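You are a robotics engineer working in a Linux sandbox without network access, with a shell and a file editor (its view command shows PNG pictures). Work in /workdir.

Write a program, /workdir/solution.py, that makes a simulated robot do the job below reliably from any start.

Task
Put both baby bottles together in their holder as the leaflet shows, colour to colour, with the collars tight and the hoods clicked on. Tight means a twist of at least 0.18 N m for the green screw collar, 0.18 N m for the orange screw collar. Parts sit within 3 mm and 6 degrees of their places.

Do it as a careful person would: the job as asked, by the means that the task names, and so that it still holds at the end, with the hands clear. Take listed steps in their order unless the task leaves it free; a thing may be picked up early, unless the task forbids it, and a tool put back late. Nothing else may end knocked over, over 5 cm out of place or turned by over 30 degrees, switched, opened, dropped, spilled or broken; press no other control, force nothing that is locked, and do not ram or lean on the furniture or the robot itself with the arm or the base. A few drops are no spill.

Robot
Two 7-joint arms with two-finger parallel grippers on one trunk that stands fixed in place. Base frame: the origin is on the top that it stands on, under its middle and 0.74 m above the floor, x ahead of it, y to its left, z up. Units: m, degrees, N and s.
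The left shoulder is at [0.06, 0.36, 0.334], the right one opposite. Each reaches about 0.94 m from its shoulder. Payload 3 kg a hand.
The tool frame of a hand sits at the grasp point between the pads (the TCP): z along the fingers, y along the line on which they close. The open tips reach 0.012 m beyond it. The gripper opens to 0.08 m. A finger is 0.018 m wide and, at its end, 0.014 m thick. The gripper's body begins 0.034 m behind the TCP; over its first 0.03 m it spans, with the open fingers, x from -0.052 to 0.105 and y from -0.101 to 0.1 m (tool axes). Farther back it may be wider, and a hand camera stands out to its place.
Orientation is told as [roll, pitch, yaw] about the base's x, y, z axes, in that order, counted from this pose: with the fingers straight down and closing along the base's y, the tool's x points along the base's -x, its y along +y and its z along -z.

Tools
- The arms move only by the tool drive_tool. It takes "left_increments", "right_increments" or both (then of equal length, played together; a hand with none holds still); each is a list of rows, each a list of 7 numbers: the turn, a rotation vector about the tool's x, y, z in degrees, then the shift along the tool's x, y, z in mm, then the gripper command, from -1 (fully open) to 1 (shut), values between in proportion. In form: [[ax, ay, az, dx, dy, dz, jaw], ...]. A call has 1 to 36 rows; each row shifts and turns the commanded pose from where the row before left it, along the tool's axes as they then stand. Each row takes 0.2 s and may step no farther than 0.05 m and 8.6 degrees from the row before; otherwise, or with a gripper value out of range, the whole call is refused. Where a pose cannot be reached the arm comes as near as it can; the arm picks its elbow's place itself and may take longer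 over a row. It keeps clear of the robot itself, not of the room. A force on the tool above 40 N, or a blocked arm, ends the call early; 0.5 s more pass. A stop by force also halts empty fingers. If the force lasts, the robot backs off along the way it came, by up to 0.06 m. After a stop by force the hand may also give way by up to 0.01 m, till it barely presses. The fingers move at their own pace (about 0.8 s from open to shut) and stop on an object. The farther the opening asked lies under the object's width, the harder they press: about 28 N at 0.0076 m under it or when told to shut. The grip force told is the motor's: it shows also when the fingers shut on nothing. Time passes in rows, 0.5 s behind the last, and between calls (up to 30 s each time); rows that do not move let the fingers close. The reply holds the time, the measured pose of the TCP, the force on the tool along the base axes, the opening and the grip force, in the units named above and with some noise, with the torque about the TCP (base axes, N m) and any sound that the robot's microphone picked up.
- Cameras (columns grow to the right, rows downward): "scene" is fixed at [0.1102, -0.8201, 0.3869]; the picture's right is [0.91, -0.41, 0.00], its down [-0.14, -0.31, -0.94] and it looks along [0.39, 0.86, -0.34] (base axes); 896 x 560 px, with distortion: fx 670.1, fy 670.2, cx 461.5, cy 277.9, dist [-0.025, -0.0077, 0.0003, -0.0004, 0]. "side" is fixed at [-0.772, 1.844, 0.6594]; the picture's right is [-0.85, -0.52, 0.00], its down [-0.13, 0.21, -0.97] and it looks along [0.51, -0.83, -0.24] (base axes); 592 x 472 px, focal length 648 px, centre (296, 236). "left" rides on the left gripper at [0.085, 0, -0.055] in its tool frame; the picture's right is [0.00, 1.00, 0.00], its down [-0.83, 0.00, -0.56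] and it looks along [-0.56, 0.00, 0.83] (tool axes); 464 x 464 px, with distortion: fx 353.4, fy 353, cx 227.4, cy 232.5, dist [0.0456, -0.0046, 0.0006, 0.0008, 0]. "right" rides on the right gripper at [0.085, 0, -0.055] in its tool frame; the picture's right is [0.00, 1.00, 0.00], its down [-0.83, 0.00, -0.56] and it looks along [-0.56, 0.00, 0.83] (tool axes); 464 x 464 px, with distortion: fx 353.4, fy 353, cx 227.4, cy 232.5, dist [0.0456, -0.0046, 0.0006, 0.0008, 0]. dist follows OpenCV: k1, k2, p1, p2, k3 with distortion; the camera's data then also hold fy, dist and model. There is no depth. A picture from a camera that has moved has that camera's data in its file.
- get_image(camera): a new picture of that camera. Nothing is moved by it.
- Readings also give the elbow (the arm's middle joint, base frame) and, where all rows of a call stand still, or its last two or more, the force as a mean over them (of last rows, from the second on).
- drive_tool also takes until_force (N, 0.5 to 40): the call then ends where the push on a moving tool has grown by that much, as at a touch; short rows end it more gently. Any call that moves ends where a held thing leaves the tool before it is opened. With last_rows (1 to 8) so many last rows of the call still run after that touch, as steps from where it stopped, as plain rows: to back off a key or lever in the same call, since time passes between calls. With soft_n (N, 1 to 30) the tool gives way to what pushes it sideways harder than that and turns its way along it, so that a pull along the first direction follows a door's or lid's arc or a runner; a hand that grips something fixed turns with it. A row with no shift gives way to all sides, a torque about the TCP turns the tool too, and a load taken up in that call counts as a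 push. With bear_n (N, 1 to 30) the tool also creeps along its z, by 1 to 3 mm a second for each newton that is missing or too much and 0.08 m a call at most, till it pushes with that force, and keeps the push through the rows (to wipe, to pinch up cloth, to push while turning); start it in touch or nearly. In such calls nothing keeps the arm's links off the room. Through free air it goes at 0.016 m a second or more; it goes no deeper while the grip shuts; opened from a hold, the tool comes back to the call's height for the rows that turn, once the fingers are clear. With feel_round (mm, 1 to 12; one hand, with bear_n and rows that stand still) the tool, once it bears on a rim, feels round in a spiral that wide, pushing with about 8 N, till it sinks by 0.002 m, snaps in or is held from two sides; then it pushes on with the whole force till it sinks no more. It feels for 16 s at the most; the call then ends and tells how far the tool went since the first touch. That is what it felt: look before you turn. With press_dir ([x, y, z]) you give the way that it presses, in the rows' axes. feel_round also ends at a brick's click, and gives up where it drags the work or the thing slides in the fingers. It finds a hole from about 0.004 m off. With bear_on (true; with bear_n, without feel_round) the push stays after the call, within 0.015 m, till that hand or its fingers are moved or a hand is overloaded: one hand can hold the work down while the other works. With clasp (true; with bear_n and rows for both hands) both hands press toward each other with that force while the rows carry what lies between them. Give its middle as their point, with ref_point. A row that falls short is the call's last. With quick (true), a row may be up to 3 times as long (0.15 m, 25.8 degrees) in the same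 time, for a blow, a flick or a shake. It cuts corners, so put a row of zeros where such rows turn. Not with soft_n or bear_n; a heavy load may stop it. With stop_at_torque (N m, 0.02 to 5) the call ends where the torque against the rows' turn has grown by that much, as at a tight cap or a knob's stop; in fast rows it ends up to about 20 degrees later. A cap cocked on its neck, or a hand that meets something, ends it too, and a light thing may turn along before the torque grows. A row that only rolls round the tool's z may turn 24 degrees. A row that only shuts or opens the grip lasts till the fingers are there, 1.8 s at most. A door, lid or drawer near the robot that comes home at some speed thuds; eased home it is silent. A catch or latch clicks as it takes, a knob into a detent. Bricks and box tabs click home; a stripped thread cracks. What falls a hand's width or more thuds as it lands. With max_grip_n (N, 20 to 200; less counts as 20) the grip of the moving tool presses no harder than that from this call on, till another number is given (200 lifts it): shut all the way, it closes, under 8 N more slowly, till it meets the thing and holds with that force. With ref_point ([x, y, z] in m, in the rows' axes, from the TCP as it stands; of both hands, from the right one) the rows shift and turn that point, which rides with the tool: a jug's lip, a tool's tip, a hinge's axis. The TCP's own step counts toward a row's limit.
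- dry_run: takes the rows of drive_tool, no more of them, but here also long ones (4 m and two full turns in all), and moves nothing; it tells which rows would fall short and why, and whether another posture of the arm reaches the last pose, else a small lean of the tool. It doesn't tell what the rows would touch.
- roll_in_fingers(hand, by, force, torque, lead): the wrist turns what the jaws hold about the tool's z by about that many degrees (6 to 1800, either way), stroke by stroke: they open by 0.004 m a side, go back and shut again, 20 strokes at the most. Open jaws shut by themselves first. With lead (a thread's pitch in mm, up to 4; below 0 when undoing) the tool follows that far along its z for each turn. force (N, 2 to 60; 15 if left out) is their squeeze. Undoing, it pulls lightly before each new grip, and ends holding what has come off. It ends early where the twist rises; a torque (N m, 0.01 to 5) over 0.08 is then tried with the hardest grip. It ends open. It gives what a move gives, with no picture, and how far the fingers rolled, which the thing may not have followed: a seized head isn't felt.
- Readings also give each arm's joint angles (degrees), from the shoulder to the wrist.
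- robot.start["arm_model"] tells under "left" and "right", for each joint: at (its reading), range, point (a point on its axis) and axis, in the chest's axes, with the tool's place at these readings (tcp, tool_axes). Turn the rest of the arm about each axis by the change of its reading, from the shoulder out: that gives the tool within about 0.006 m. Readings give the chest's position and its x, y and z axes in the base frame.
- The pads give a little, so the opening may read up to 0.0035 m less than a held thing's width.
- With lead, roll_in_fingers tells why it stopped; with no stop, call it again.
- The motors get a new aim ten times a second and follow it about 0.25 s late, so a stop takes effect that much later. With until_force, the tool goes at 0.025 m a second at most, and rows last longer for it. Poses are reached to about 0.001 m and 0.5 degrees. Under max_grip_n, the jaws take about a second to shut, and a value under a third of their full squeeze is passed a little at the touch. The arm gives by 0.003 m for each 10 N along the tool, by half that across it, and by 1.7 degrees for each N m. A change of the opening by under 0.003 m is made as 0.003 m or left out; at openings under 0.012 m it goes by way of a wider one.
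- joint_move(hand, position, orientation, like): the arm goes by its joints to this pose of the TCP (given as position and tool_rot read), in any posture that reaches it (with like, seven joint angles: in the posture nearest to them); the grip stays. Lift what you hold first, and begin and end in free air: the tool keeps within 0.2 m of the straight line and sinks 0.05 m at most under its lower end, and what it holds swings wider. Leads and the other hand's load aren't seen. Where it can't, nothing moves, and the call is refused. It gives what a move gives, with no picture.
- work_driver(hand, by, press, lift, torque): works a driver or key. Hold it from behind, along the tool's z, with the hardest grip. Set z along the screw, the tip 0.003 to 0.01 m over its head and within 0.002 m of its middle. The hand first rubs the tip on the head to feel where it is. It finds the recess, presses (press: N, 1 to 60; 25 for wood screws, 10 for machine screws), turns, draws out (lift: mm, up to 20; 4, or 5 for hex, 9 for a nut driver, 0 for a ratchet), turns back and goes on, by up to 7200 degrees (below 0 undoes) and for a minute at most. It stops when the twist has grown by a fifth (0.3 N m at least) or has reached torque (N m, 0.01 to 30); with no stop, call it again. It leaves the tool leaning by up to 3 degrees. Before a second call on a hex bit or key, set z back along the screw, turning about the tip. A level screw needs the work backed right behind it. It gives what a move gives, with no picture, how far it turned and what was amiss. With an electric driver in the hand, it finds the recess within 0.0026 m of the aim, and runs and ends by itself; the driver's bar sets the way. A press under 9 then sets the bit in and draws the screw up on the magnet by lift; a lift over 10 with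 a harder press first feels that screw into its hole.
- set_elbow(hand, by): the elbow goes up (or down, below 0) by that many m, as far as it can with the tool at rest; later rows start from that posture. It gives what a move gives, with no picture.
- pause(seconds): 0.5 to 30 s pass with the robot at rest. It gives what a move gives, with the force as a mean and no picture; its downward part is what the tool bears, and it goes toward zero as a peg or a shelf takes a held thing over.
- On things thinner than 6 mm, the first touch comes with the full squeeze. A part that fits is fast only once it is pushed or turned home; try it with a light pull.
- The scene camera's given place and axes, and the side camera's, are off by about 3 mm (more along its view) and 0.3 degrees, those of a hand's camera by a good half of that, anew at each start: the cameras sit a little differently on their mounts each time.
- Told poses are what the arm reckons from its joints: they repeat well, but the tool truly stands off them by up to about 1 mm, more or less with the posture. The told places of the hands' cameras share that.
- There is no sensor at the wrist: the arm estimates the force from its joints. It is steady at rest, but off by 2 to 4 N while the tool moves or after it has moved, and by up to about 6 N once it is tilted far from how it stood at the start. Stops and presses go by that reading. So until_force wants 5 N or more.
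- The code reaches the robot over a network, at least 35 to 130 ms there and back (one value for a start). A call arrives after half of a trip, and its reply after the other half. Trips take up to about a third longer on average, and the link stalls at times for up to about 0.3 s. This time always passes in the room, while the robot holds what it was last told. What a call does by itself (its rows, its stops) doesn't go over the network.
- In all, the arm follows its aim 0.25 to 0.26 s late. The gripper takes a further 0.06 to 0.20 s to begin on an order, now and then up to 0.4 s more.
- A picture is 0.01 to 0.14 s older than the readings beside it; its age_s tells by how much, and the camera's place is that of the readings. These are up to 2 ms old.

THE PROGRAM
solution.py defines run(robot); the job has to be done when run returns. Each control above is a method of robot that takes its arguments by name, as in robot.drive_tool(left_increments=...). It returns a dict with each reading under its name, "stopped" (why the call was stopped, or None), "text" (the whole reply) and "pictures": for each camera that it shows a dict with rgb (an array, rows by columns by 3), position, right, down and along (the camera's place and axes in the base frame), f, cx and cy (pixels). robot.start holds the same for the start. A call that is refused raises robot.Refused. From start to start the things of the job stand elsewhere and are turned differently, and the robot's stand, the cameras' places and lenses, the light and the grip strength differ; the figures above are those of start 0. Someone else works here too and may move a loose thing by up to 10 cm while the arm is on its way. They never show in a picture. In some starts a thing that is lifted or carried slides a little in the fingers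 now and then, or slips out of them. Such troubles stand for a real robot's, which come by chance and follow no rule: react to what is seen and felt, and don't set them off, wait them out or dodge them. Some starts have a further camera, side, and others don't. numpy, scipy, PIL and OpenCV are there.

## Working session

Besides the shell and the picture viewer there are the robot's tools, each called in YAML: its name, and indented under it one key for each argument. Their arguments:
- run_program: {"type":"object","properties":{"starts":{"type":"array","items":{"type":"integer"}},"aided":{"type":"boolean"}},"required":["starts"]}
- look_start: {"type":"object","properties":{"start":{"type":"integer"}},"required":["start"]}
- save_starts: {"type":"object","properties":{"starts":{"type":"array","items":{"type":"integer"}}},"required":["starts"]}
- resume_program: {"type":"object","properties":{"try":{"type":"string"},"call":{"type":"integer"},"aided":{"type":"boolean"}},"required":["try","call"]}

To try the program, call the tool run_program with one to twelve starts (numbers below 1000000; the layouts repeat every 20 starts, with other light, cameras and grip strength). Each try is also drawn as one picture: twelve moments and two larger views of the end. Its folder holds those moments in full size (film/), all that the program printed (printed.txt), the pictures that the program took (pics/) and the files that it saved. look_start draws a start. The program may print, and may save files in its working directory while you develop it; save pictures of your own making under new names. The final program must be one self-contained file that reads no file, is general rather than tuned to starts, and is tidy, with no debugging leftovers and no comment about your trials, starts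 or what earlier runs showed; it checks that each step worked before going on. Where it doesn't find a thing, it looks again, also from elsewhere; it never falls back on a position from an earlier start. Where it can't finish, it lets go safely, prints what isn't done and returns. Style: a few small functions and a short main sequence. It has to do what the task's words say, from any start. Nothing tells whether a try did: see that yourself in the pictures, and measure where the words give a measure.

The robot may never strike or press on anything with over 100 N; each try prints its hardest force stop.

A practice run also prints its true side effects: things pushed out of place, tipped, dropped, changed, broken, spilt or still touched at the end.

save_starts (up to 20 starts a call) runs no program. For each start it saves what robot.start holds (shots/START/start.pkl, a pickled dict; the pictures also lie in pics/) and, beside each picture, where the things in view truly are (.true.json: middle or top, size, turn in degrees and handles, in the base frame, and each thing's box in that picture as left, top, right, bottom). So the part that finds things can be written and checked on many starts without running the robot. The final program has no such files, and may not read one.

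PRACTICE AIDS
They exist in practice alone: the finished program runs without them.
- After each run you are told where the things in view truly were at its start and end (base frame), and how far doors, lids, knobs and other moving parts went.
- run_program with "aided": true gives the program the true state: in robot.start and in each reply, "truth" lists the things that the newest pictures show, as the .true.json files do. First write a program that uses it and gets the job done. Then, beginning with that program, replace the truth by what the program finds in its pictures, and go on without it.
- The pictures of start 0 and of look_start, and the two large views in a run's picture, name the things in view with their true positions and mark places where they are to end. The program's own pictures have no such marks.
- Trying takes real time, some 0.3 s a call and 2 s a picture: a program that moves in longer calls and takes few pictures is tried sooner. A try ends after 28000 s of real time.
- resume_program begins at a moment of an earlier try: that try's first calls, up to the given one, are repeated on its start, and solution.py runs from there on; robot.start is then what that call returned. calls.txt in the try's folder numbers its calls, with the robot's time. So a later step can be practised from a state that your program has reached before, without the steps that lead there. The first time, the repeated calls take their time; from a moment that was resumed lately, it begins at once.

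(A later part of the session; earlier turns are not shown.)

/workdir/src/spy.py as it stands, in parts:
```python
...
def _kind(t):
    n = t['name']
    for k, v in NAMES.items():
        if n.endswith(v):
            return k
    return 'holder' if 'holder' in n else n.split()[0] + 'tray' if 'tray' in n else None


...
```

run_program:
  starts: [0,2,4,6,7,8,9,10,11,12]
  aided: true

```text
start 0: the program ran to its end; ended at 729 s after 440 calls; force stops 0; side effects: none; picture: runs/022_start0/film.png
truly, at the start (base frame, m): twin bottle holder middle [0.347, 0.075, 0.019], turned 92.0 degrees; green baby bottle middle [0.35, 0.448, 0.062], turned -84.0 degrees; blue vent tube middle [0.359, 0.363, 0.056], turned -84.0 degrees; white vent ring middle [0.368, 0.279, 0.015], turned -84.0 degrees; baby bottle teat middle [0.253, 0.267, 0.023], turned -84.0 degrees; orange baby bottle middle [0.361, -0.365, 0.062], turned -93.0 degrees; blue vent tube middle [0.365, -0.28, 0.056], turned -93.0 degrees; white vent ring middle [0.369, -0.195, 0.015], turned -93.0 degrees; baby bottle teat middle [0.254, -0.19, 0.023], turned -93.0 degrees; green screw collar middle [0.244, 0.351, 0.017], turned -84.0 degrees; green teat hood middle [0.235, 0.436, 0.029], turned -84.0 degrees; orange screw collar middle [0.25, -0.275, 0.017], turned -93.0 degrees; orange teat hood middle [0.246, -0.36, 0.029], turned -93.0 degrees; teal t-shirt middle [0.563, -0.361, 0.032], its own corners (two of the hem, then the upper outer ends) [[0.484, -0.365, 0.001], [0.556, -0.357, 0.001], [0.612, -0.459, 0.001], [0.508, -0.284, 0.001]], the middle of its top edge [0.647, -0.383, 0.005], 21% lying open; baby bottle leaflet middle [0.575, 0.05, 0.133], turned -90.0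 degrees; first bottle tray middle [0.299, 0.357, 0.022], turned -84.0 degrees
truly, at the end (base frame, m): twin bottle holder middle [0.346, 0.076, 0.019], turned 93.0 degrees; green baby bottle middle [0.349, 0.02, 0.067], turned -176.0 degrees; blue vent tube middle [0.349, 0.02, 0.089], turned -139.0 degrees; white vent ring middle [0.349, 0.02, 0.13], turned -104.0 degrees; baby bottle teat middle [0.349, 0.02, 0.151], turned -133.0 degrees; orange baby bottle middle [0.343, 0.133, 0.067], turned -65.0 degrees; blue vent tube middle [0.343, 0.132, 0.089], turned -49.0 degrees; baby bottle teat middle [0.343, 0.132, 0.151], turned -82.0 degrees; green screw collar middle [0.349, 0.02, 0.125], turned 42.0 degrees; green teat hood middle [0.349, 0.02, 0.152], turned -157.0 degrees; orange screw collar middle [0.343, 0.133, 0.131], turned 99.0 degrees; orange teat hood middle [0.343, 0.133, 0.158], turned -34.0 degrees; first bottle tray middle [0.299, 0.357, 0.022], turned -84.0 degrees; teal t-shirt middle [0.563, -0.361, 0.032], its own corners (two of the hem, then the upper outer ends) [[0.484, -0.365, 0.001], [0.556, -0.357, 0.001], [0.612, -0.459, 0.001], [0.508, -0.284, 0.001]], the middle of its top edge [0.647, -0.383, 0.005], 21% lying open; second bottle tray middle [0.305, -0.277, 0.022], turned -93.0 degrees

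start 2: the program ran to its end; ended at 675 s after 433 calls; force stops 0; side effects: none; picture: runs/022_start2/film.png
truly, at the start (base frame, m): twin bottle holder middle [0.231, 0.037, 0.019], turned -54.0 degrees; green baby bottle middle [0.36, 0.409, 0.062], turned -89.0 degrees; blue vent tube middle [0.362, 0.324, 0.056], turned -89.0 degrees; white vent ring middle [0.363, 0.239, 0.015], turned -89.0 degrees; baby bottle teat middle [0.248, 0.237, 0.023], turned -89.0 degrees; orange baby bottle middle [0.374, -0.405, 0.062], turned -90.0 degrees; blue vent tube middle [0.374, -0.32, 0.056], turned -90.0 degrees; white vent ring middle [0.375, -0.235, 0.015], turned -90.0 degrees; baby bottle teat middle [0.26, -0.234, 0.023], turned -90.0 degrees; green screw collar middle [0.247, 0.322, 0.017], turned -89.0 degrees; green teat hood middle [0.245, 0.407, 0.029], turned -89.0 degrees; orange screw collar middle [0.259, -0.319, 0.017], turned -90.0 degrees; orange teat hood middle [0.259, -0.404, 0.029], turned -90.0 degrees; baby bottle leaflet middle [0.577, -0.005, 0.133], turned -90.0 degrees; teal t-shirt middle [0.563, -0.41, 0.032], its own corners (two of the hem, then the upper outer ends) [[0.484, -0.415, 0.001], [0.556, -0.407, 0.001], [0.612, -0.509, 0.001], [0.508, -0.334, 0.001]], the middle of its top edge [0.647, -0.433, 0.005], 21% lying open; first bottle tray middle [0.302, 0.323, 0.022], turned -89.0 degrees
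truly, at the end (base frame, m): twin bottle holder middle [0.23, 0.037, 0.019], turned -54.0 degrees; green baby bottle middle [0.197, 0.082, 0.067], turned 166.0 degrees; blue vent tube middle [0.197, 0.082, 0.089], turned -148.0 degrees; white vent ring middle [0.197, 0.082, 0.13], turned -122.0 degrees; baby bottle teat middle [0.197, 0.082, 0.151], turned -123.0 degrees; orange baby bottle middle [0.262, -0.007, 0.067], turned 12.0 degrees; blue vent tube middle [0.262, -0.007, 0.089], turned -43.0 degrees; white vent ring middle [0.263, -0.007, 0.13], turned -85.0 degrees; baby bottle teat middle [0.263, -0.008, 0.151], turned -65.0 degrees; green screw collar middle [0.197, 0.082, 0.125], turned 48.0 degrees; green teat hood middle [0.197, 0.082, 0.152], turned -166.0 degrees; orange screw collar middle [0.262, -0.007, 0.125], turned 89.0 degrees; orange teat hood middle [0.262, -0.007, 0.152], turned -58.0 degrees; first bottle tray middle [0.302, 0.323, 0.022], turned -89.0 degrees; second bottle tray middle [0.314, -0.32, 0.022], turned -90.0 degrees; teal t-shirt middle [0.563, -0.41, 0.032], its own corners (two of the hem, then the upper outer ends) [[0.484, -0.415, 0.001], [0.556, -0.407, 0.001], [0.612, -0.509, 0.001], [0.508, -0.334, 0.001]], the middle of its top edge [0.647, -0.433, 0.005], 21% lying open

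start 4: the program ran to its end; ended at 664 s after 464 calls; force stops 0; side effects: none; picture: runs/022_start4/film.png
truly, at the start (base frame, m): twin bottle holder middle [0.283, -0.02, 0.019], turned 142.0 degrees; green baby bottle middle [0.431, 0.394, 0.062], turned -91.0 degrees; blue vent tube middle [0.43, 0.309, 0.056], turned -91.0 degrees; white vent ring middle [0.429, 0.224, 0.015], turned -91.0 degrees; baby bottle teat middle [0.314, 0.226, 0.023], turned -91.0 degrees; orange baby bottle middle [0.409, -0.396, 0.062], turned -92.0 degrees; blue vent tube middle [0.411, -0.311, 0.056], turned -92.0 degrees; white vent ring middle [0.414, -0.226, 0.015], turned -92.0 degrees; baby bottle teat middle [0.299, -0.223, 0.023], turned -92.0 degrees; green screw collar middle [0.315, 0.311, 0.017], turned -91.0 degrees; green teat hood middle [0.316, 0.396, 0.029], turned -91.0 degrees; orange screw collar middle [0.296, -0.308, 0.017], turned -92.0 degrees; orange teat hood middle [0.294, -0.393, 0.029], turned -92.0 degrees; baby bottle leaflet middle [0.629, 0.02, 0.133], turned -90.0 degrees; teal t-shirt middle [0.613, -0.411, 0.032], its own corners (two of the hem, then the upper outer ends) [[0.534, -0.415, 0.001], [0.606, -0.407, 0.001], [0.662, -0.509, 0.001], [0.558, -0.334, 0.001]], the middle of its top edge [0.697, -0.433, 0.005], 21% lying open; first bottle tray middle [0.37, 0.31, 0.022], turned -91.0 degrees
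truly, at the end (base frame, m): twin bottle holder middle [0.283, -0.02, 0.019], turned 142.0 degrees; green baby bottle middle [0.327, -0.054, 0.067], turned 180.0 degrees; blue vent tube middle [0.328, -0.055, 0.089], turned -140.0 degrees; white vent ring middle [0.328, -0.055, 0.13], turned -107.0 degrees; baby bottle teat middle [0.328, -0.054, 0.151], turned -80.0 degrees; orange baby bottle middle [0.239, 0.015, 0.067], turned 28.0 degrees; blue vent tube middle [0.238, 0.015, 0.089], turned -37.0 degrees; white vent ring middle [0.238, 0.015, 0.13], turned -73.0 degrees; baby bottle teat middle [0.238, 0.015, 0.151], turned -61.0 degrees; green screw collar middle [0.327, -0.054, 0.125], turned 102.0 degrees; green teat hood middle [0.327, -0.054, 0.152], turned -157.0 degrees; orange screw collar middle [0.239, 0.015, 0.125], turned 127.0 degrees; orange teat hood middle [0.239, 0.015, 0.152], turned -19.0 degrees; second bottle tray middle [0.351, -0.31, 0.022], turned -92.0 degrees; first bottle tray middle [0.37, 0.31, 0.022], turned -91.0 degrees; teal t-shirt middle [0.613, -0.411, 0.032], its own corners (two of the hem, then the upper outer ends) [[0.534, -0.415, 0.001], [0.606, -0.407, 0.001], [0.662, -0.509, 0.001], [0.558, -0.334, 0.001]], the middle of its top edge [0.697, -0.433, 0.005], 21% lying open

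start 6: the program ran to its end; ended at 653 s after 439 calls; force stops 1, the hardest at 40 N; side effects: none; picture: runs/022_start6/film.png
truly, at the start (base frame, m): twin bottle holder middle [0.352, 0.12, 0.019], turned -167.0 degrees; green baby bottle middle [0.422, 0.483, 0.062], turned -91.0 degrees; blue vent tube middle [0.421, 0.398, 0.056], turned -91.0 degrees; white vent ring middle [0.419, 0.313, 0.015], turned -91.0 degrees; baby bottle teat middle [0.304, 0.315, 0.023], turned -91.0 degrees; orange baby bottle middle [0.411, -0.358, 0.062], turned -94.0 degrees; blue vent tube middle [0.417, -0.273, 0.056], turned -94.0 degrees; white vent ring middle [0.424, -0.188, 0.015], turned -94.0 degrees; baby bottle teat middle [0.309, -0.18, 0.023], turned -94.0 degrees; green screw collar middle [0.306, 0.4, 0.017], turned -91.0 degrees; green teat hood middle [0.307, 0.485, 0.029], turned -91.0 degrees; orange screw collar middle [0.303, -0.264, 0.017], turned -94.0 degrees; orange teat hood middle [0.296, -0.349, 0.029], turned -94.0 degrees; teal t-shirt middle [0.613, -0.361, 0.032], its own corners (two of the hem, then the upper outer ends) [[0.534, -0.365, 0.001], [0.606, -0.357, 0.001], [0.662, -0.459, 0.001], [0.558, -0.284, 0.001]], the middle of its top edge [0.697, -0.383, 0.005], 21% lying open; baby bottle leaflet middle [0.625, 0.05, 0.133], turned -90.0 degrees; first bottle tray middle [0.361, 0.399, 0.022], turned -91.0 degrees
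truly, at the end (base frame, m): twin bottle holder middle [0.352, 0.12, 0.019], turned -167.0 degrees; green baby bottle middle [0.405, 0.133, 0.067], turned -166.0 degrees; blue vent tube middle [0.405, 0.133, 0.089], turned -134.0 degrees; white vent ring middle [0.405, 0.133, 0.13], turned -85.0 degrees; baby bottle teat middle [0.406, 0.133, 0.151], turned -95.0 degrees; orange baby bottle middle [0.297, 0.108, 0.067], turned -61.0 degrees; blue vent tube middle [0.297, 0.109, 0.089], turned -45.0 degrees; white vent ring middle [0.296, 0.109, 0.13], turned -67.0 degrees; baby bottle teat middle [0.297, 0.109, 0.151], turned -47.0 degrees; green screw collar middle [0.405, 0.133, 0.125], turned 51.0 degrees; green teat hood middle [0.405, 0.133, 0.152], turned -151.0 degrees; orange screw collar middle [0.297, 0.108, 0.125], turned 86.0 degrees; orange teat hood middle [0.297, 0.108, 0.152], turned -43.0 degrees; first bottle tray middle [0.361, 0.399, 0.022], turned -91.0 degrees; second bottle tray middle [0.357, -0.268, 0.022], turned -94.0 degrees; teal t-shirt middle [0.613, -0.361, 0.032], its own corners (two of the hem, then the upper outer ends) [[0.534, -0.365, 0.001], [0.606, -0.357, 0.001], [0.662, -0.459, 0.001], [0.558, -0.284, 0.001]], the middle of its top edge [0.697, -0.383, 0.005], 21% lying open

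start 7: the program ran to its end; ended at 653 s after 438 calls; force stops 0; side effects: none; picture: runs/022_start7/film.png
truly, at the start (base frame, m): twin bottle holder middle [0.258, 0.013, 0.019], turned -26.0 degrees; green baby bottle middle [0.359, 0.37, 0.062], turned -91.0 degrees; blue vent tube middle [0.357, 0.285, 0.056], turned -91.0 degrees; white vent ring middle [0.356, 0.2, 0.015], turned -91.0 degrees; baby bottle teat middle [0.241, 0.203, 0.023], turned -91.0 degrees; orange baby bottle middle [0.365, -0.469, 0.062], turned -92.0 degrees; blue vent tube middle [0.368, -0.384, 0.056], turned -92.0 degrees; white vent ring middle [0.372, -0.299, 0.015], turned -92.0 degrees; baby bottle teat middle [0.257, -0.295, 0.023], turned -92.0 degrees; green screw collar middle [0.242, 0.288, 0.017], turned -91.0 degrees; green teat hood middle [0.244, 0.373, 0.029], turned -91.0 degrees; orange screw collar middle [0.253, -0.38, 0.017], turned -92.0 degrees; orange teat hood middle [0.25, -0.465, 0.029], turned -92.0 degrees; baby bottle leaflet middle [0.58, -0.052, 0.133], turned -91.0 degrees; teal t-shirt middle [0.563, -0.461, 0.032], its own corners (two of the hem, then the upper outer ends) [[0.484, -0.465, 0.001], [0.556, -0.457, 0.001], [0.612, -0.559, 0.001], [0.508, -0.384, 0.001]], the middle of its top edge [0.647, -0.483, 0.005], 21% lying open; second bottle tray middle [0.308, -0.382, 0.022], turned -92.0 degrees
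truly, at the end (base frame, m): twin bottle holder middle [0.258, 0.012, 0.019], turned -26.0 degrees; green baby bottle middle [0.208, 0.036, 0.067], turned 171.0 degrees; blue vent tube middle [0.208, 0.036, 0.089], turned -141.0 degrees; white vent ring middle [0.208, 0.036, 0.13], turned -115.0 degrees; baby bottle teat middle [0.208, 0.036, 0.151], turned -111.0 degrees; orange baby bottle middle [0.308, -0.013, 0.067], turned -18.0 degrees; blue vent tube middle [0.308, -0.013, 0.089], turned -33.0 degrees; white vent ring middle [0.308, -0.013, 0.13], turned -73.0 degrees; baby bottle teat middle [0.308, -0.013, 0.151], turned -68.0 degrees; green screw collar middle [0.208, 0.036, 0.125], turned 24.0 degrees; green teat hood middle [0.208, 0.036, 0.152], turned -137.0 degrees; orange screw collar middle [0.308, -0.013, 0.125], turned 48.0 degrees; orange teat hood middle [0.308, -0.013, 0.152], turned -19.0 degrees; second bottle tray middle [0.308, -0.382, 0.022], turned -92.0 degrees; teal t-shirt middle [0.563, -0.461, 0.032], its own corners (two of the hem, then the upper outer ends) [[0.484, -0.465, 0.001], [0.556, -0.457, 0.001], [0.612, -0.559, 0.001], [0.508, -0.384, 0.001]], the middle of its top edge [0.647, -0.483, 0.005], 21% lying open; first bottle tray middle [0.297, 0.286, 0.022], turned -91.0 degrees

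start 8: the program ran to its end; ended at 636 s after 428 calls; force stops 0; side effects: none; picture: runs/022_start8/film.png
truly, at the start (base frame, m): twin bottle holder middle [0.33, 0.073, 0.019], turned 44.0 degrees; green baby bottle middle [0.424, 0.496, 0.062], turned -98.0 degrees; blue vent tube middle [0.412, 0.411, 0.056], turned -98.0 degrees; white vent ring middle [0.4, 0.327, 0.015], turned -98.0 degrees; baby bottle teat middle [0.286, 0.343, 0.023], turned -98.0 degrees; orange baby bottle middle [0.407, -0.329, 0.062], turned -92.0 degrees; blue vent tube middle [0.41, -0.244, 0.056], turned -92.0 degrees; white vent ring middle [0.413, -0.159, 0.015], turned -92.0 degrees; baby bottle teat middle [0.298, -0.156, 0.023], turned -92.0 degrees; green screw collar middle [0.298, 0.427, 0.017], turned -98.0 degrees; green teat hood middle [0.31, 0.512, 0.029], turned -98.0 degrees; orange screw collar middle [0.295, -0.241, 0.017], turned -92.0 degrees; orange teat hood middle [0.292, -0.325, 0.029], turned -92.0 degrees; baby bottle leaflet middle [0.626, 0.077, 0.133], turned -91.0 degrees; teal t-shirt middle [0.613, -0.31, 0.032], its own corners (two of the hem, then the upper outer ends) [[0.534, -0.315, 0.001], [0.606, -0.307, 0.001], [0.662, -0.409, 0.001], [0.558, -0.234, 0.001]], the middle of its top edge [0.697, -0.333, 0.005], 21% lying open; first bottle tray middle [0.353, 0.42, 0.022], turned -98.0 degrees
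truly, at the end (base frame, m): twin bottle holder middle [0.33, 0.073, 0.019], turned 44.0 degrees; green baby bottle middle [0.289, 0.033, 0.067], turned -179.0 degrees; blue vent tube middle [0.288, 0.034, 0.089], turned -158.0 degrees; white vent ring middle [0.289, 0.034, 0.13], turned -179.0 degrees; baby bottle teat middle [0.372, 0.066, 0.021], turned -132.0 degrees; orange baby bottle middle [0.37, 0.112, 0.067], turned -71.0 degrees; blue vent tube middle [0.37, 0.112, 0.089], turned -55.0 degrees; white vent ring middle [0.37, 0.112, 0.13], turned -72.0 degrees; baby bottle teat middle [0.37, 0.112, 0.151], turned -80.0 degrees; green screw collar middle [0.289, 0.033, 0.122], turned 125.0 degrees; green teat hood middle [0.31, 0.512, 0.029], turned -98.0 degrees; orange screw collar middle [0.37, 0.112, 0.125], turned 59.0 degrees; orange teat hood middle [0.292, -0.326, 0.029], turned -92.0 degrees; first bottle tray middle [0.353, 0.42, 0.022], turned -98.0 degrees; second bottle tray middle [0.35, -0.242, 0.022], turned -92.0 degrees; teal t-shirt middle [0.613, -0.31, 0.032], its own corners (two of the hem, then the upper outer ends) [[0.534, -0.315, 0.001], [0.606, -0.307, 0.001], [0.662, -0.409, 0.001], [0.558, -0.234, 0.001]], the middle of its top edge [0.697, -0.333, 0.005], 21% lying open

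start 9: the program ran to its end; ended at 672 s after 449 calls; force stops 0; side effects: none; picture: runs/022_start9/film.png
truly, at the start (base frame, m): twin bottle holder middle [0.309, 0.058, 0.019], turned -18.0 degrees; green baby bottle middle [0.406, 0.405, 0.062], turned -88.0 degrees; blue vent tube middle [0.409, 0.32, 0.056], turned -88.0 degrees; white vent ring middle [0.412, 0.235, 0.015], turned -88.0 degrees; baby bottle teat middle [0.297, 0.231, 0.023], turned -88.0 degrees; orange baby bottle middle [0.412, -0.417, 0.062], turned -93.0 degrees; blue vent tube middle [0.416, -0.332, 0.056], turned -93.0 degrees; white vent ring middle [0.42, -0.247, 0.015], turned -93.0 degrees; baby bottle teat middle [0.305, -0.241, 0.023], turned -93.0 degrees; green screw collar middle [0.294, 0.316, 0.017], turned -88.0 degrees; green teat hood middle [0.291, 0.401, 0.029], turned -88.0 degrees; orange screw collar middle [0.301, -0.326, 0.017], turned -93.0 degrees; orange teat hood middle [0.297, -0.411, 0.029], turned -93.0 degrees; baby bottle leaflet middle [0.627, -0.086, 0.133], turned -88.0 degrees; teal t-shirt middle [0.613, -0.411, 0.032], its own corners (two of the hem, then the upper outer ends) [[0.534, -0.415, 0.001], [0.606, -0.407, 0.001], [0.662, -0.509, 0.001], [0.558, -0.334, 0.001]], the middle of its top edge [0.697, -0.433, 0.005], 21% lying open; second bottle tray middle [0.356, -0.329, 0.022], turned -93.0 degrees
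truly, at the end (base frame, m): twin bottle holder middle [0.309, 0.058, 0.019], turned -18.0 degrees; green baby bottle middle [0.255, 0.076, 0.067], turned -180.0 degrees; blue vent tube middle [0.255, 0.075, 0.089], turned -135.0 degrees; white vent ring middle [0.255, 0.075, 0.13], turned -114.0 degrees; baby bottle teat middle [0.067, 0.021, 0.011], turned -59.0 degrees; orange baby bottle middle [0.362, 0.039, 0.067], turned -19.0 degrees; blue vent tube middle [0.362, 0.039, 0.089], turned -53.0 degrees; white vent ring middle [0.363, 0.039, 0.13], turned -88.0 degrees; baby bottle teat middle [0.363, 0.039, 0.151], turned -88.0 degrees; green screw collar middle [0.255, 0.076, 0.122], turned 133.0 degrees; green teat hood middle [0.255, 0.076, 0.15], turned -154.0 degrees; orange screw collar middle [0.362, 0.039, 0.125], turned 42.0 degrees; orange teat hood middle [0.362, 0.039, 0.152], turned -28.0 degrees; second bottle tray middle [0.356, -0.329, 0.022], turned -93.0 degrees; first bottle tray middle [0.349, 0.318, 0.022], turned -88.0 degrees; teal t-shirt middle [0.613, -0.411, 0.032], its own corners (two of the hem, then the upper outer ends) [[0.534, -0.415, 0.001], [0.606, -0.407, 0.001], [0.662, -0.509, 0.001], [0.558, -0.334, 0.001]], the middle of its top edge [0.697, -0.433, 0.005], 21% lying open

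start 10: the program ran to its end; ended at 649 s after 431 calls; force stops 0; side effects: none; picture: runs/022_start10/film.png
truly, at the start (base frame, m): twin bottle holder middle [0.301, 0.069, 0.019], turned 177.0 degrees; green baby bottle middle [0.417, 0.484, 0.062], turned -95.0 degrees; blue vent tube middle [0.41, 0.399, 0.056], turned -95.0 degrees; white vent ring middle [0.403, 0.314, 0.015], turned -95.0 degrees; baby bottle teat middle [0.289, 0.324, 0.023], turned -95.0 degrees; orange baby bottle middle [0.408, -0.345, 0.062], turned -92.0 degrees; blue vent tube middle [0.411, -0.26, 0.056], turned -92.0 degrees; white vent ring middle [0.414, -0.176, 0.015], turned -92.0 degrees; baby bottle teat middle [0.299, -0.172, 0.023], turned -92.0 degrees; green screw collar middle [0.296, 0.408, 0.017], turned -95.0 degrees; green teat hood middle [0.302, 0.493, 0.029], turned -95.0 degrees; orange screw collar middle [0.296, -0.257, 0.017], turned -92.0 degrees; orange teat hood middle [0.293, -0.342, 0.029], turned -92.0 degrees; baby bottle leaflet middle [0.62, 0.084, 0.133], turned -88.0 degrees; teal t-shirt middle [0.613, -0.361, 0.032], its own corners (two of the hem, then the upper outer ends) [[0.534, -0.365, 0.001], [0.606, -0.357, 0.001], [0.662, -0.459, 0.001], [0.558, -0.284, 0.001]], the middle of its top edge [0.697, -0.383, 0.005], 21% lying open; first bottle tray middle [0.35, 0.404, 0.022], turned -95.0 degrees
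truly, at the end (base frame, m): twin bottle holder middle [0.301, 0.07, 0.019], turned 177.0 degrees; green baby bottle middle [0.357, 0.068, 0.067], turned -168.0 degrees; blue vent tube middle [0.356, 0.068, 0.089], turned -145.0 degrees; white vent ring middle [0.357, 0.068, 0.13], turned -100.0 degrees; baby bottle teat middle [0.356, 0.068, 0.151], turned -109.0 degrees; orange baby bottle middle [0.245, 0.073, 0.067], turned -71.0 degrees; blue vent tube middle [0.244, 0.073, 0.089], turned -44.0 degrees; white vent ring middle [0.244, 0.073, 0.13], turned -67.0 degrees; baby bottle teat middle [0.244, 0.073, 0.151], turned -67.0 degrees; green screw collar middle [0.357, 0.068, 0.125], turned 80.0 degrees; green teat hood middle [0.357, 0.068, 0.152], turned -168.0 degrees; orange screw collar middle [0.245, 0.073, 0.125], turned 81.0 degrees; orange teat hood middle [0.245, 0.073, 0.152], turned -61.0 degrees; first bottle tray middle [0.35, 0.404, 0.022], turned -95.0 degrees; second bottle tray middle [0.351, -0.258, 0.022], turned -92.0 degrees; teal t-shirt middle [0.613, -0.361, 0.032], its own corners (two of the hem, then the upper outer ends) [[0.534, -0.365, 0.001], [0.606, -0.357, 0.001], [0.662, -0.459, 0.001], [0.558, -0.284, 0.001]], the middle of its top edge [0.697, -0.383, 0.005], 21% lying open

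start 11: the program ran to its end; ended at 634 s after 427 calls; force stops 0; side effects: none; picture: runs/022_start11/film.png
truly, at the start (base frame, m): twin bottle holder middle [0.359, -0.004, 0.019], turned 52.0 degrees; green baby bottle middle [0.419, 0.41, 0.062], turned -95.0 degrees; blue vent tube middle [0.413, 0.325, 0.056], turned -95.0 degrees; white vent ring middle [0.406, 0.24, 0.015], turned -95.0 degrees; baby bottle teat middle [0.292, 0.249, 0.023], turned -95.0 degrees; orange baby bottle middle [0.423, -0.403, 0.062], turned -90.0 degrees; blue vent tube middle [0.423, -0.318, 0.056], turned -90.0 degrees; white vent ring middle [0.423, -0.233, 0.015], turned -90.0 degrees; baby bottle teat middle [0.308, -0.232, 0.023], turned -90.0 degrees; green screw collar middle [0.298, 0.334, 0.017], turned -95.0 degrees; green teat hood middle [0.305, 0.419, 0.029], turned -95.0 degrees; orange screw collar middle [0.308, -0.317, 0.017], turned -90.0 degrees; orange teat hood middle [0.308, -0.402, 0.029], turned -90.0 degrees; second bottle tray middle [0.363, -0.318, 0.022], turned -90.0 degrees; baby bottle leaflet middle [0.625, -0.006, 0.133], turned -92.0 degrees; teal t-shirt middle [0.613, -0.411, 0.032], its own corners (two of the hem, then the upper outer ends) [[0.534, -0.415, 0.001], [0.606, -0.407, 0.001], [0.662, -0.509, 0.001], [0.558, -0.334, 0.001]], the middle of its top edge [0.697, -0.433, 0.005], 21% lying open
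truly, at the end (base frame, m): twin bottle holder middle [0.359, -0.004, 0.019], turned 51.0 degrees; green baby bottle middle [0.323, -0.049, 0.067], turned -178.0 degrees; blue vent tube middle [0.324, -0.048, 0.089], turned -145.0 degrees; white vent ring middle [0.323, -0.048, 0.13], turned -110.0 degrees; baby bottle teat middle [0.323, -0.049, 0.151], turned -131.0 degrees; orange baby bottle middle [0.395, 0.04, 0.067], turned -7.0 degrees; baby bottle teat middle [0.395, 0.04, 0.151], turned -84.0 degrees; green screw collar middle [0.323, -0.049, 0.125], turned 56.0 degrees; green teat hood middle [0.323, -0.049, 0.152], turned -165.0 degrees; orange screw collar middle [0.395, 0.04, 0.125], turned 50.0 degrees; orange teat hood middle [0.395, 0.04, 0.152], turned -30.0 degrees; first bottle tray middle [0.353, 0.33, 0.022], turned -95.0 degrees; second bottle tray middle [0.363, -0.318, 0.022], turned -90.0 degrees; teal t-shirt middle [0.613, -0.411, 0.032], its own corners (two of the hem, then the upper outer ends) [[0.534, -0.415, 0.001], [0.606, -0.407, 0.001], [0.662, -0.509, 0.001], [0.558, -0.334, 0.001]], the middle of its top edge [0.697, -0.433, 0.005], 21% lying open

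start 12: the program ran to its end; ended at 667 s after 420 calls; force stops 0; side effects: none; picture: runs/022_start12/film.png
truly, at the start (base frame, m): twin bottle holder middle [0.329, 0.037, 0.019], turned 103.0 degrees; green baby bottle middle [0.421, 0.426, 0.062], turned -92.0 degrees; blue vent tube middle [0.417, 0.342, 0.056], turned -92.0 degrees; white vent ring middle [0.414, 0.257, 0.015], turned -92.0 degrees; baby bottle teat middle [0.299, 0.261, 0.023], turned -92.0 degrees; orange baby bottle middle [0.401, -0.423, 0.062], turned -94.0 degrees; blue vent tube middle [0.407, -0.338, 0.056], turned -94.0 degrees; white vent ring middle [0.413, -0.253, 0.015], turned -94.0 degrees; baby bottle teat middle [0.298, -0.245, 0.023], turned -94.0 degrees; green screw collar middle [0.302, 0.346, 0.017], turned -92.0 degrees; green teat hood middle [0.306, 0.431, 0.029], turned -92.0 degrees; orange screw collar middle [0.292, -0.33, 0.017], turned -94.0 degrees; orange teat hood middle [0.286, -0.415, 0.029], turned -94.0 degrees; teal t-shirt middle [0.613, -0.411, 0.032], its own corners (two of the hem, then the upper outer ends) [[0.534, -0.415, 0.001], [0.606, -0.407, 0.001], [0.662, -0.509, 0.001], [0.558, -0.334, 0.001]], the middle of its top edge [0.697, -0.433, 0.005], 21% lying open; baby bottle leaflet middle [0.619, -0.029, 0.133], turned -90.0 degrees; second bottle tray middle [0.347, -0.334, 0.022], turned -94.0 degrees
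truly, at the end (base frame, m): twin bottle holder middle [0.329, 0.037, 0.019], turned 103.0 degrees; green baby bottle middle [0.343, -0.019, 0.067], turned 180.0 degrees; blue vent tube middle [0.343, -0.019, 0.089], turned -143.0 degrees; white vent ring middle [0.344, -0.018, 0.13], turned -110.0 degrees; baby bottle teat middle [0.344, -0.019, 0.151], turned -113.0 degrees; orange baby bottle middle [0.318, 0.091, 0.067], turned 6.0 degrees; blue vent tube middle [0.318, 0.091, 0.089], turned -38.0 degrees; white vent ring middle [0.319, 0.091, 0.13], turned -73.0 degrees; baby bottle teat middle [0.318, 0.091, 0.151], turned -60.0 degrees; green screw collar middle [0.343, -0.019, 0.125], turned 56.0 degrees; green teat hood middle [0.343, -0.019, 0.152], turned -163.0 degrees; orange screw collar middle [0.318, 0.091, 0.125], turned 90.0 degrees; orange teat hood middle [0.318, 0.091, 0.152], turned -20.0 degrees; first bottle tray middle [0.357, 0.344, 0.022], turned -92.0 degrees; second bottle tray middle [0.347, -0.334, 0.022], turned -94.0 degrees; teal t-shirt middle [0.613, -0.411, 0.032], its own corners (two of the hem, then the upper outer ends) [[0.534, -0.415, 0.001], [0.606, -0.407, 0.001], [0.662, -0.509, 0.001], [0.558, -0.334, 0.001]], the middle of its top edge [0.697, -0.433, 0.005], 21% lying open
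```

```bash
cd /workdir; for s in 0 2 4 6 7 8 9 10 11 12; do echo "== $s"; grep -E "SLID|moved|TROUBLE|left the tool|above 40|descent|align|carry" runs/022_start$s/notes.txt | grep -v "hand at 0.0[0-2]" | grep -vE "SLID.*z 0.1[34]" | cut -c1-135 | head -14; done
```

```text
== 0
30   moved firsttray [0.299, 0.357, 0.022] -> [0.23, 0.512, -0.188] tilt 0 hand at 0.158
31   moved firsttray [0.23, 0.512, -0.188] -> [0.299, 0.357, 0.022] tilt 0 hand at 0.357
31   moved firsttray [0.299, 0.357, 0.022] -> [0.23, 0.512, -0.188] tilt 0 hand at 0.159
32   moved firsttray [0.23, 0.512, -0.188] -> [0.299, 0.357, 0.022] tilt 0 hand at 0.356
32   moved firsttray [0.299, 0.357, 0.022] -> [0.23, 0.512, -0.188] tilt 0 hand at 0.159
33   moved firsttray [0.23, 0.512, -0.188] -> [0.299, 0.357, 0.022] tilt 0 hand at 0.356
33   moved firsttray [0.299, 0.357, 0.022] -> [0.23, 0.512, -0.188] tilt 0 hand at 0.159
34   moved firsttray [0.23, 0.512, -0.188] -> [0.299, 0.357, 0.022] tilt 0 hand at 0.310
34   moved firsttray [0.299, 0.357, 0.022] -> [0.23, 0.512, -0.188] tilt 0 hand at 0.125
35   moved firsttray [0.23, 0.512, -0.188] -> [0.299, 0.357, 0.022] tilt 0 hand at 0.310
35   moved firsttray [0.299, 0.357, 0.022] -> [0.23, 0.512, -0.188] tilt 0 hand at 0.125
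36   moved firsttray [0.23, 0.512, -0.188] -> [0.299, 0.357, 0.022] tilt 0 hand at 0.310
36   moved firsttray [0.299, 0.357, 0.022] -> [0.23, 0.512, -0.188] tilt 0 hand at 0.125
37   moved firsttray [0.23, 0.512, -0.188] -> [0.299, 0.357, 0.022] tilt 0 hand at 0.355
== 2
154   moved ('orange', 'bottle') [0.263, -0.008, 0.067] -> [0.267, -0.01, 0.068] tilt 5 hand at 0.073
154   moved ('orange', 'tube') [0.262, -0.008, 0.089] -> [0.268, -0.011, 0.09] tilt 5 hand at 0.051
155   moved ('orange', 'bottle') [0.267, -0.01, 0.068] -> [0.263, -0.008, 0.067] tilt 0 hand at 0.112
155   moved ('orange', 'tube') [0.268, -0.011, 0.09] -> [0.262, -0.008, 0.089] tilt 0 hand at 0.090
155   moved ('orange', 'ring') [0.27, -0.012, 0.131] -> [0.263, -0.008, 0.13] tilt 0 hand at 0.050
== 4
39   SLID ('green', 'bottle') [-0.8  0.6  2.4] tilt 0 z 0.1959
61   SLID ('orange', 'bottle') [0.6 1.2 3.4] tilt 0 z 0.224
107   SLID ('orange', 'tube') [-0.1  0.   4.2] tilt 0 z 0.2592
138   moved ('green', 'bottle') [0.327, -0.053, 0.067] -> [0.323, -0.056, 0.069] tilt 5 hand at 0.072
138   moved ('green', 'tube') [0.327, -0.054, 0.089] -> [0.322, -0.058, 0.09] tilt 5 hand at 0.050
139   moved ('green', 'bottle') [0.323, -0.056, 0.069] -> [0.327, -0.054, 0.067] tilt 0 hand at 0.112
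139   moved ('green', 'tube') [0.322, -0.058, 0.09] -> [0.327, -0.054, 0.089] tilt 0 hand at 0.091
139   moved ('green', 'ring') [0.32, -0.059, 0.131] -> [0.327, -0.054, 0.13] tilt 0 hand at 0.050
204   SLID ('green', 'teat') [ 0.6 -1.5  0.5] tilt 0 z 0.1647
268   moved ('orange', 'collar') [0.296, -0.308, 0.017] -> [0.312, -0.254, 0.017] tilt 0 hand at 0.035
== 6
187   moved ('orange', 'teat') [0.309, -0.18, 0.023] -> [0.321, -0.186, 0.023] tilt 0 hand at 0.067
189   moved ('orange', 'teat') [0.323, -0.188, 0.023] -> [0.369, -0.211, 0.023] tilt 0 hand at 0.069
== 7
106   SLID ('orange', 'tube') [0.1 0.4 2. ] tilt 0 z 0.2598
157   moved ('orange', 'bottle') [0.307, -0.012, 0.067] -> [0.311, -0.015, 0.068] tilt 4 hand at 0.072
157   moved ('orange', 'tube') [0.307, -0.012, 0.089] -> [0.312, -0.015, 0.09] tilt 5 hand at 0.050
158   moved ('orange', 'bottle') [0.311, -0.015, 0.068] -> [0.308, -0.012, 0.067] tilt 0 hand at 0.113
158   moved ('orange', 'tube') [0.312, -0.015, 0.09] -> [0.308, -0.013, 0.089] tilt 0 hand at 0.091
158   moved ('orange', 'ring') [0.314, -0.017, 0.131] -> [0.308, -0.013, 0.13] tilt 0 hand at 0.051
373   moved ('green', 'hood') [0.244, 0.373, 0.029] -> [0.234, 0.305, 0.029] tilt 0 hand at 0.069
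== 8
137   moved ('green', 'bottle') [0.291, 0.034, 0.067] -> [0.287, 0.031, 0.068] tilt 5 hand at 0.073
137   moved ('green', 'tube') [0.291, 0.034, 0.089] -> [0.286, 0.03, 0.09] tilt 5 hand at 0.051
138   moved ('green', 'bottle') [0.287, 0.031, 0.068] -> [0.29, 0.034, 0.067] tilt 0 hand at 0.112
138   moved ('green', 'tube') [0.286, 0.03, 0.09] -> [0.29, 0.033, 0.089] tilt 0 hand at 0.090
138   moved ('green', 'ring') [0.284, 0.028, 0.131] -> [0.29, 0.033, 0.13] tilt 0 hand at 0.049
203   moved ('green', 'tube') [0.29, 0.033, 0.089] -> [0.293, 0.036, 0.089] tilt 2 hand at 0.069
204   moved ('green', 'tube') [0.293, 0.036, 0.089] -> [0.289, 0.034, 0.089] tilt 0 hand at 0.121
204   moved ('green', 'ring') [0.294, 0.037, 0.13] -> [0.288, 0.034, 0.13] tilt 0 hand at 0.081
204   moved ('green', 'teat') [0.3, 0.039, 0.16] -> [0.358, 0.058, 0.021] tilt 108 hand at 0.052
205   moved ('green', 'teat') [0.358, 0.058, 0.021] -> [0.363, 0.06, 0.021] tilt 98 hand at 0.203
206   moved ('green', 'teat') [0.363, 0.06, 0.021] -> [0.371, 0.066, 0.021] tilt 98 hand at 0.505
TROUBLE no clear way for the hand
== 9
84   SLID ('green', 'tube') [ 0.4 -0.3  2.7] tilt 0 z 0.2581
182   moved ('green', 'teat') [0.247, 0.068, 0.16] -> [0.067, 0.022, 0.013] tilt 108 hand at 0.052
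184   moved ('green', 'teat') [0.067, 0.022, 0.013] -> [0.067, 0.021, 0.011] tilt 114 hand at 0.615
== 10
== 11
248   SLID ('orange', 'collar') [-1.  -0.5  1.3] tilt 0 z 0.2221
353   SLID ('orange', 'bottle') [ 0.8 -0.4 -1.5] tilt 0 z 0.0931
== 12
30   moved secondtray [0.347, -0.334, 0.022] -> [0.57, 0.462, -0.182] tilt 0 hand at 0.316
31   moved secondtray [0.57, 0.462, -0.182] -> [0.347, -0.334, 0.022] tilt 0 hand at 0.358
31   moved secondtray [0.347, -0.334, 0.022] -> [0.57, 0.462, -0.182] tilt 0 hand at 0.316
32   moved secondtray [0.57, 0.462, -0.182] -> [0.347, -0.334, 0.022] tilt 0 hand at 0.358
32   moved secondtray [0.347, -0.334, 0.022] -> [0.57, 0.462, -0.182] tilt 0 hand at 0.316
33   moved secondtray [0.57, 0.462, -0.182] -> [0.347, -0.334, 0.022] tilt 0 hand at 0.313
34   moved secondtray [0.347, -0.334, 0.022] -> [0.57, 0.462, -0.182] tilt 0 hand at 0.316
34   moved secondtray [0.57, 0.462, -0.182] -> [0.347, -0.334, 0.022] tilt 0 hand at 0.313
35   moved secondtray [0.347, -0.334, 0.022] -> [0.57, 0.462, -0.182] tilt 0 hand at 0.316
35   moved secondtray [0.57, 0.462, -0.182] -> [0.347, -0.334, 0.022] tilt 0 hand at 0.313
36   moved secondtray [0.347, -0.334, 0.022] -> [0.57, 0.462, -0.182] tilt 0 hand at 0.316
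37   moved secondtray [0.57, 0.462, -0.182] -> [0.347, -0.334, 0.022] tilt 0 hand at 0.358
37   moved secondtray [0.347, -0.334, 0.022] -> [0.57, 0.462, -0.182] tilt 0 hand at 0.316
38   moved secondtray [0.57, 0.462, -0.182] -> [0.347, -0.334, 0.022] tilt 0 hand at 0.616
```

```bash
cd /workdir; grep -E "stroke|hold|turner|push" runs/022_start0/notes.txt | sed 's/stopped in row/S/' | cut -c1-170 | awk 'NR<=5 || (NR>13 && NR<=27) || NR>42'
```

```text
259 t361 hold right 105 True 0.051 [-46.4  78.9  59.4 149.5 -32.7   0.6 -79.1]
265 t371 turner True [0.3495 0.02   0.1414]
266 t372 stroke 0 w 0.0502 off [0.5 0.  0.4] [ 0.  -0.3  0. ] T -0.04  H 0.26 0.21 F [ 0.1  0.9 -0.8] [-1.   0.2  0. ] None (0.132, 11.0, 0)
268 t377 stroke 1 w 0.0508 off [-0.3  0.3 -0.4] [-0.1  0.3 -0.9] T 0.16  H 0.20 0.20 F [-0.6 -0.4  0.5] [-0.3  1.5  0.2] None (0.131, 310.0, 0)
270 t381 stroke 2 w 0.0507 off [-0.6  0.  -0.4] [-0.1  0.2 -0.9] T -0.01  H 0.17 0.35 F [-0.8 -1.   0.2] [-1.   1.  -0.5] None (0.131, 250.0, 0)
288 t422 stroke 11 w 0.0459 off [-0.5 -0.3 -0.2] [ 0.1 -0.8  0.4] T -0.03  H 0.13 0.14 F [-0.5  0.2  1.9] [-0.6  2.   4.4] None (0.126, 78.0, 0)
290 t427 stroke 12 w 0.0501 off [-0.2  0.2 -1.1] [-0.3  0.5 -1.4] T 0.03  H 0.33 0.35 F [0.6 0.8 1.7] [-0.3  0.4  2. ] None (0.126, 10.0, 0)
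292 t432 stroke 13 w 0.0464 off [-0.4  0.2 -0.4] [ 0.1  0.4 -0.9] T 0.07  H 0.39 0.27 F [0.2 0.4 3.1] [-1.4  2.5  1.7] None (0.125, 310.0, 0)
294 t436 stroke 14 w 0.0464 off [-0.1 -0.1 -0.4] [ 0.  -0.1 -0.9] T 0.00  H 0.15 0.08 F [0.6 0.8 0.8] [-1.   1.6  0.9] None (0.125, 250.0, 0)
296 t440 stroke 15 w 0.0458 off [-0.2  0.1 -0.4] [ 1.9  1.6 -0.6] T 0.44  H 0.02 -0.40 F [-1.2 -0.6  1.2] [2.7 6.6 2.3] None (0.125, 219.0, 2)
313 t477 hold left -120 True 0.0505 [ 139.5  -28.5 -129.3  149.3   50.8   52.4 -154.9]
318 t486 turner True [0.3435 0.1313 0.1409]
319 t488 stroke 0 w 0.0503 off [-0.5 -0.7 -0.1] [ 1.  -0.6 -0.8] T 0.15  H 0.02 -0.17 F [ 0.8 -0.6 -0.3] [ 7.6 -4.9  1.3] None (0.132, 286.0, 0)
321 t493 stroke 1 w 0.0507 off [-0.9  0.7 -0.3] [ 1.1 -0.7 -0.5] T -0.03  H -0.08 -0.13 F [ 2.7 -1.9  1.4] [ 6.9 -3.   0.3] None (0.131, 225.0, 0)
323 t498 stroke 2 w 0.0507 off [-2.   1.  -0.1] [ 1.1 -0.5 -0.4] T 0.07  H -0.03 -0.10 F [ 2.4 -0.8  1.7] [ 7.9 -4.2  0.8] None (0.131, 165.0, 0)
325 t504 stroke 3 w 0.0502 off [-3.5  1.8 -0.1] [ 0.8 -0.3 -0.7] T 0.12  H 0.04 -0.16 F [ 2.1 -2.3 -1. ] [ 7.9 -2.4  1.8] None (0.131, 129.0, 0)
327 t509 stroke 4 w 0.0507 off [-4.1  1.7 -0.7] [ 0.4  0.1 -0.6] T 0.04  H 0.08 -0.13 F [ 1.5 -2.6  0. ] [13.5 -3.5  1.5] None (0.131, 121.0, 1)
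329 t515 stroke 5 w 0.0508 off [-3.9  1.8 -0.1] [ 0.5 -0.3 -0.6] T 0.26  H -0.09 -0.03 F [ 2.8 -2.7 -0.4] [11.3 -4.5  1.7] None (0.131, 114.0, 1)
331 t521 stroke 6 w 0.0502 off [-4.2  1.8 -0.4] [ 0.1  0.  -1. ] T 0.10  H -0.05 -0.11 F [ 3.  -2.4 -0.1] [13.3 -4.6 -1. ] None (0.131, 106.0, 1)
363 t616 stroke 22 w 0.0502 off [-4.9  1.6  0. ] [-0.4  0.1 -0.4] T 0.05  H 0.30 -0.12 F [ 2.9 -2.2 -0.6] [11.6 -6.2  2.1] None (0.131, 105.0, 1)
365 t621 stroke 23 w 0.0501 off [-4.6  2.3 -0.5] [ 0.4  0.  -0.8] T 0.16  H 0.09 -0.16 F [ 0.5 -0.2  1.1] [13.1 -4.1  0.7] None (0.131, 106.0, 1)
404 t680 push 0.1885 4.6 snap
435 t722 push 0.1939 3.9 snap
```

```bash
cd /workdir; sed -i "s/if 'tray' in n else None/if 'bottle tray' in n else None/" src/spy.py; for s in 8 9; do grep -v tray runs/022_start$s/notes.txt | awk '$1>=160 && $1<=206' | grep -E "green|stop" | cut -c1-140; done; echo; for s in 2 4 6 7 9 10 11 12; do grep -E "placed.*teat" runs/022_start$s/notes.txt | cut -c1-60 | tr '\n' ' '; echo; done; for s in 2 4 6 7 8 9 10 11 12; do echo == $s; grep -v tray runs/022_start$s/notes.txt | grep -E "stroke| hold |above 40|push" | awk '{if($3=="stroke"){l=$0} else {if(l)print l; l=""; print}}' | sed -E 's/off.*(T .*H [^F]*)F.*\] (None|stop)/\1 \2/' | cut -c1-120; done
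```

```text
171 t226 gripped ('green', 'teat') w 0.0255 F 16.9 yaw -34 lean 30
182 t237 gripped ('green', 'teat') w 0.0254 F 16.8 yaw -34 lean 30
192 t248 gripped ('green', 'teat') w 0.0206 F 17.5 yaw -25 lean 30
202   stop: stopped in row 3 (left hand): the force on the tool changed by as much as was asked; the c
202 t260 placed ('green', 'teat') high by 4.8 yaw -55 [0.  0.4 2.4] stopped in row 3 (left hand): the force 
203   moved ('green', 'tube') [0.29, 0.033, 0.089] -> [0.293, 0.036, 0.089] tilt 2 hand at 0.069
203   moved ('green', 'ring') [0.29, 0.033, 0.13] -> [0.294, 0.037, 0.13] tilt 2 hand at 0.028
203   moved ('green', 'teat') [0.29, 0.034, 0.159] -> [0.3, 0.039, 0.16] tilt 6 hand at 0.003
204   moved ('green', 'tube') [0.293, 0.036, 0.089] -> [0.289, 0.034, 0.089] tilt 0 hand at 0.121
204   moved ('green', 'ring') [0.294, 0.037, 0.13] -> [0.288, 0.034, 0.13] tilt 0 hand at 0.081
204   moved ('green', 'teat') [0.3, 0.039, 0.16] -> [0.358, 0.058, 0.021] tilt 108 hand at 0.052
205   moved ('green', 'teat') [0.358, 0.058, 0.021] -> [0.363, 0.06, 0.021] tilt 98 hand at 0.203
206   moved ('green', 'teat') [0.363, 0.06, 0.021] -> [0.371, 0.066, 0.021] tilt 98 hand at 0.505
172 t220 gripped ('green', 'teat') w 0.0198 F 17.5 yaw -29 lean 0
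180   stop: stopped in row 3 (left hand): the force on the tool changed by as much as was asked; the c
180 t229 placed ('green', 'teat') high by 4.0 yaw -55 [ 0.7 -0.1  0.7] stopped in row 3 (left hand): the force 
181   moved ('green', 'teat') [0.258, 0.075, 0.159] -> [0.247, 0.068, 0.16] tilt 2 hand at 0.001
182   moved ('green', 'teat') [0.247, 0.068, 0.16] -> [0.067, 0.022, 0.013] tilt 108 hand at 0.052
184   moved ('green', 'teat') [0.067, 0.022, 0.013] -> [0.067, 0.021, 0.011] tilt 114 hand at 0.615
203   stop: stopped in row 3 (right hand): the force on the tool changed by as much as was asked; the 
203 t258 placed ('orange', 'teat') high by 2.8 yaw 53 [-0.1 -1.3  1.1] stopped in row 3 (right hand): the force

176 t240 placed ('green', 'teat') high by 3.9 yaw -64 [ 0.1  199 t270 placed ('orange', 'teat') high by 4.8 yaw 70 [-0.5  
207 t255 placed ('green', 'teat') high by 3.5 yaw -17 [-0.4  228 t284 placed ('orange', 'teat') high by 2.3 yaw 65 [ 1.7  
181 t233 placed ('green', 'teat') high by 3.6 yaw -33 [ 2.1  211 t266 placed ('orange', 'teat') high by 4.4 yaw 63 [-1.2  
179 t235 placed ('green', 'teat') high by 4.1 yaw -65 [ 0.3  203 t265 placed ('orange', 'teat') high by 3.6 yaw 55 [-0.2  
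180 t229 placed ('green', 'teat') high by 4.0 yaw -55 [ 0.7  203 t258 placed ('orange', 'teat') high by 2.8 yaw 53 [-0.1  
182 t240 placed ('green', 'teat') high by 2.4 yaw -45 [ 1.9  203 t268 placed ('orange', 'teat') high by 2.8 yaw 67 [ 0.   
181 t236 placed ('green', 'teat') high by 4.6 yaw -57 [1.5 0 205 t266 placed ('orange', 'teat') high by 2.5 yaw 50 [-0.1  
181 t253 placed ('green', 'teat') high by 4.2 yaw -53 [-2.   204 t284 placed ('orange', 'teat') high by 4.7 yaw 60 [0.3 0 
== 2
260 t355 hold left -120 True 0.0512 [   4.5    9.8   28.   166.    89.7   60.5 -174.4]
297 t438 stroke 15 w 0.0464 T 0.49  H 0.00 -0.40  None (0.125, 241.0, 1)
314 t473 hold right 105 True 0.0512 [ 130.5  -82.8 -105.9  160.1   54.1  -14.1 -154.9]
357 t572 stroke 18 w 0.0461 T 0.20  H -0.02 -0.42  None (0.125, 77.0, 0)
395 t626 push 0.1888 1.8 snap
428 t668 push 0.189 27.7 snap
== 4
301 t375 hold right 105 True 0.0509 [   6.9   16.6   19.4  152.3   93.5   58.3 -167.1]
336 t450 stroke 14 w 0.0463 T 0.17  H 0.07 -0.29  None (0.125, 283.0, 0)
353 t486 hold left -105 True 0.0512 [  52.3   11.2   -9.2  160.6  114.4   62.5 -171. ]
388 t563 stroke 14 w 0.0458 T 0.51  H -0.34 -0.95  None (0.125, 100.0, 0)
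426 t616 push 0.1884 27.7 snap
459 t658 push 0.1888 1.8 snap
== 6
269 t346 hold left -105 True 0.0508 [  51.8   26.3  -40.7  143.8   86.8   82.3 -164.7]
312 t442 stroke 18 w 0.0465 T 0.35  H -0.09 -0.45  None (0.125, 217.0, 0)
329 t475 hold right 90 True 0.0508 [  35.5   21.8   18.3  141.6  137.2   47.2 -172.4]
365 t555 stroke 15 w 0.0465 T 0.32  H 0.27 -0.15  None (0.125, 147.0, 0)
402 t608 push 0.1888 4.1 snap
434 t647 push 0.189 3.7 snap
== 7
270 t352 hold left -110 True 0.0505 [  38.3    9.5    3.6  164.1  108.9   62.3 -173.4]
307 t434 stroke 15 w 0.0462 T 0.31  H 0.59 0.24  None (0.125, 213.0, 0)
324 t468 hold right 105 True 0.0505 [ 130.7  -72.5 -107.9  157.1   42.1   -2.6 -140.9]
361 t552 stroke 15 w 0.0462 T 0.43  H 0.04 -0.62  None (0.125, 67.0, 0)
402 t607 push 0.1884 4.2 snap
433 t647 push 0.1886 25.8 snap
== 8
281 t369 hold right 105 True 0.0507 [  -3.1   24.8   44.7  147.7  106.2   44.  -170.8]
329 t481 stroke 21 w 0.0463 T 0.32  H -0.04 -0.60  None (0.123, 304.0, 1)
346 t515 hold left -105 True 0.0506 [  44.4   19.5  -28.6  149.2   88.1   74.1 -165.7]
== 9
269 t337 hold left -105 True 0.0506 [  22.2    9.5    7.8  163.8  101.8   61.9 -173.2]
316 t447 stroke 20 w 0.0461 T 0.35  H -0.21 -0.71  None (0.123, 312.0, 0)
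333 t480 hold right 105 True 0.0512 [   3.2   27.1   34.   138.6   96.3   46.5 -162.2]
372 t572 stroke 16 w 0.0458 T 0.27  H -0.15 -0.52  None (0.125, 62.0, 1)
411 t626 push 0.1861 23.9 snap
444 t666 push 0.1888 3.2 snap
== 10
261 t351 hold left -105 True 0.0509 [  81.5   31.2  -56.6  149.7  102.3   87.2 -162.4]
296 t430 stroke 14 w 0.0458 T 0.27  H -0.29 -0.60  None (0.125, 248.0, 0)
321 t464 hold right 80 True 0.0505 [  45.1   15.2   15.   153.4  158.9   52.5 -179.2]
356 t546 stroke 14 w 0.0458 T 0.30  H 0.02 -0.37  None (0.125, 152.0, 0)
395 t604 push 0.1887 4.2 snap
426 t643 push 0.1883 27.5 snap
== 11
263 t348 hold right 105 True 0.0508 [  13.9   16.    14.2  152.4   95.8   59.3 -167.4]
298 t423 stroke 15 w 0.0467 T 0.38  H 0.11 -0.37  None (0.125, 234.0, 0)
315 t457 hold left -105 True 0.0505 [  56.7   24.8  -31.7  141.8   97.1   74.6 -160.2]
352 t536 stroke 15 w 0.0464 T 0.58  H 0.48 0.04  None (0.125, 57.0, 0)
389 t587 push 0.1886 26.7 snap
422 t628 push 0.188 25.9 snap
== 12
260 t368 hold right 105 True 0.0508 [   2.7   20.4   28.3  147.3   95.3   52.7 -165.1]
295 t449 stroke 14 w 0.0464 T 0.67  H -0.31 -0.69  None (0.125, 236.0, 0)
312 t484 hold left -105 True 0.0513 [  68.6   19.4  -45.1  156.6   97.4   77.3 -167.9]
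347 t563 stroke 14 w 0.0464 T 0.44  H 0.07 -0.35  None (0.125, 85.0, 0)
384 t618 push 0.1885 24.4 snap
415 t660 push 0.1889 4.8 snap
```

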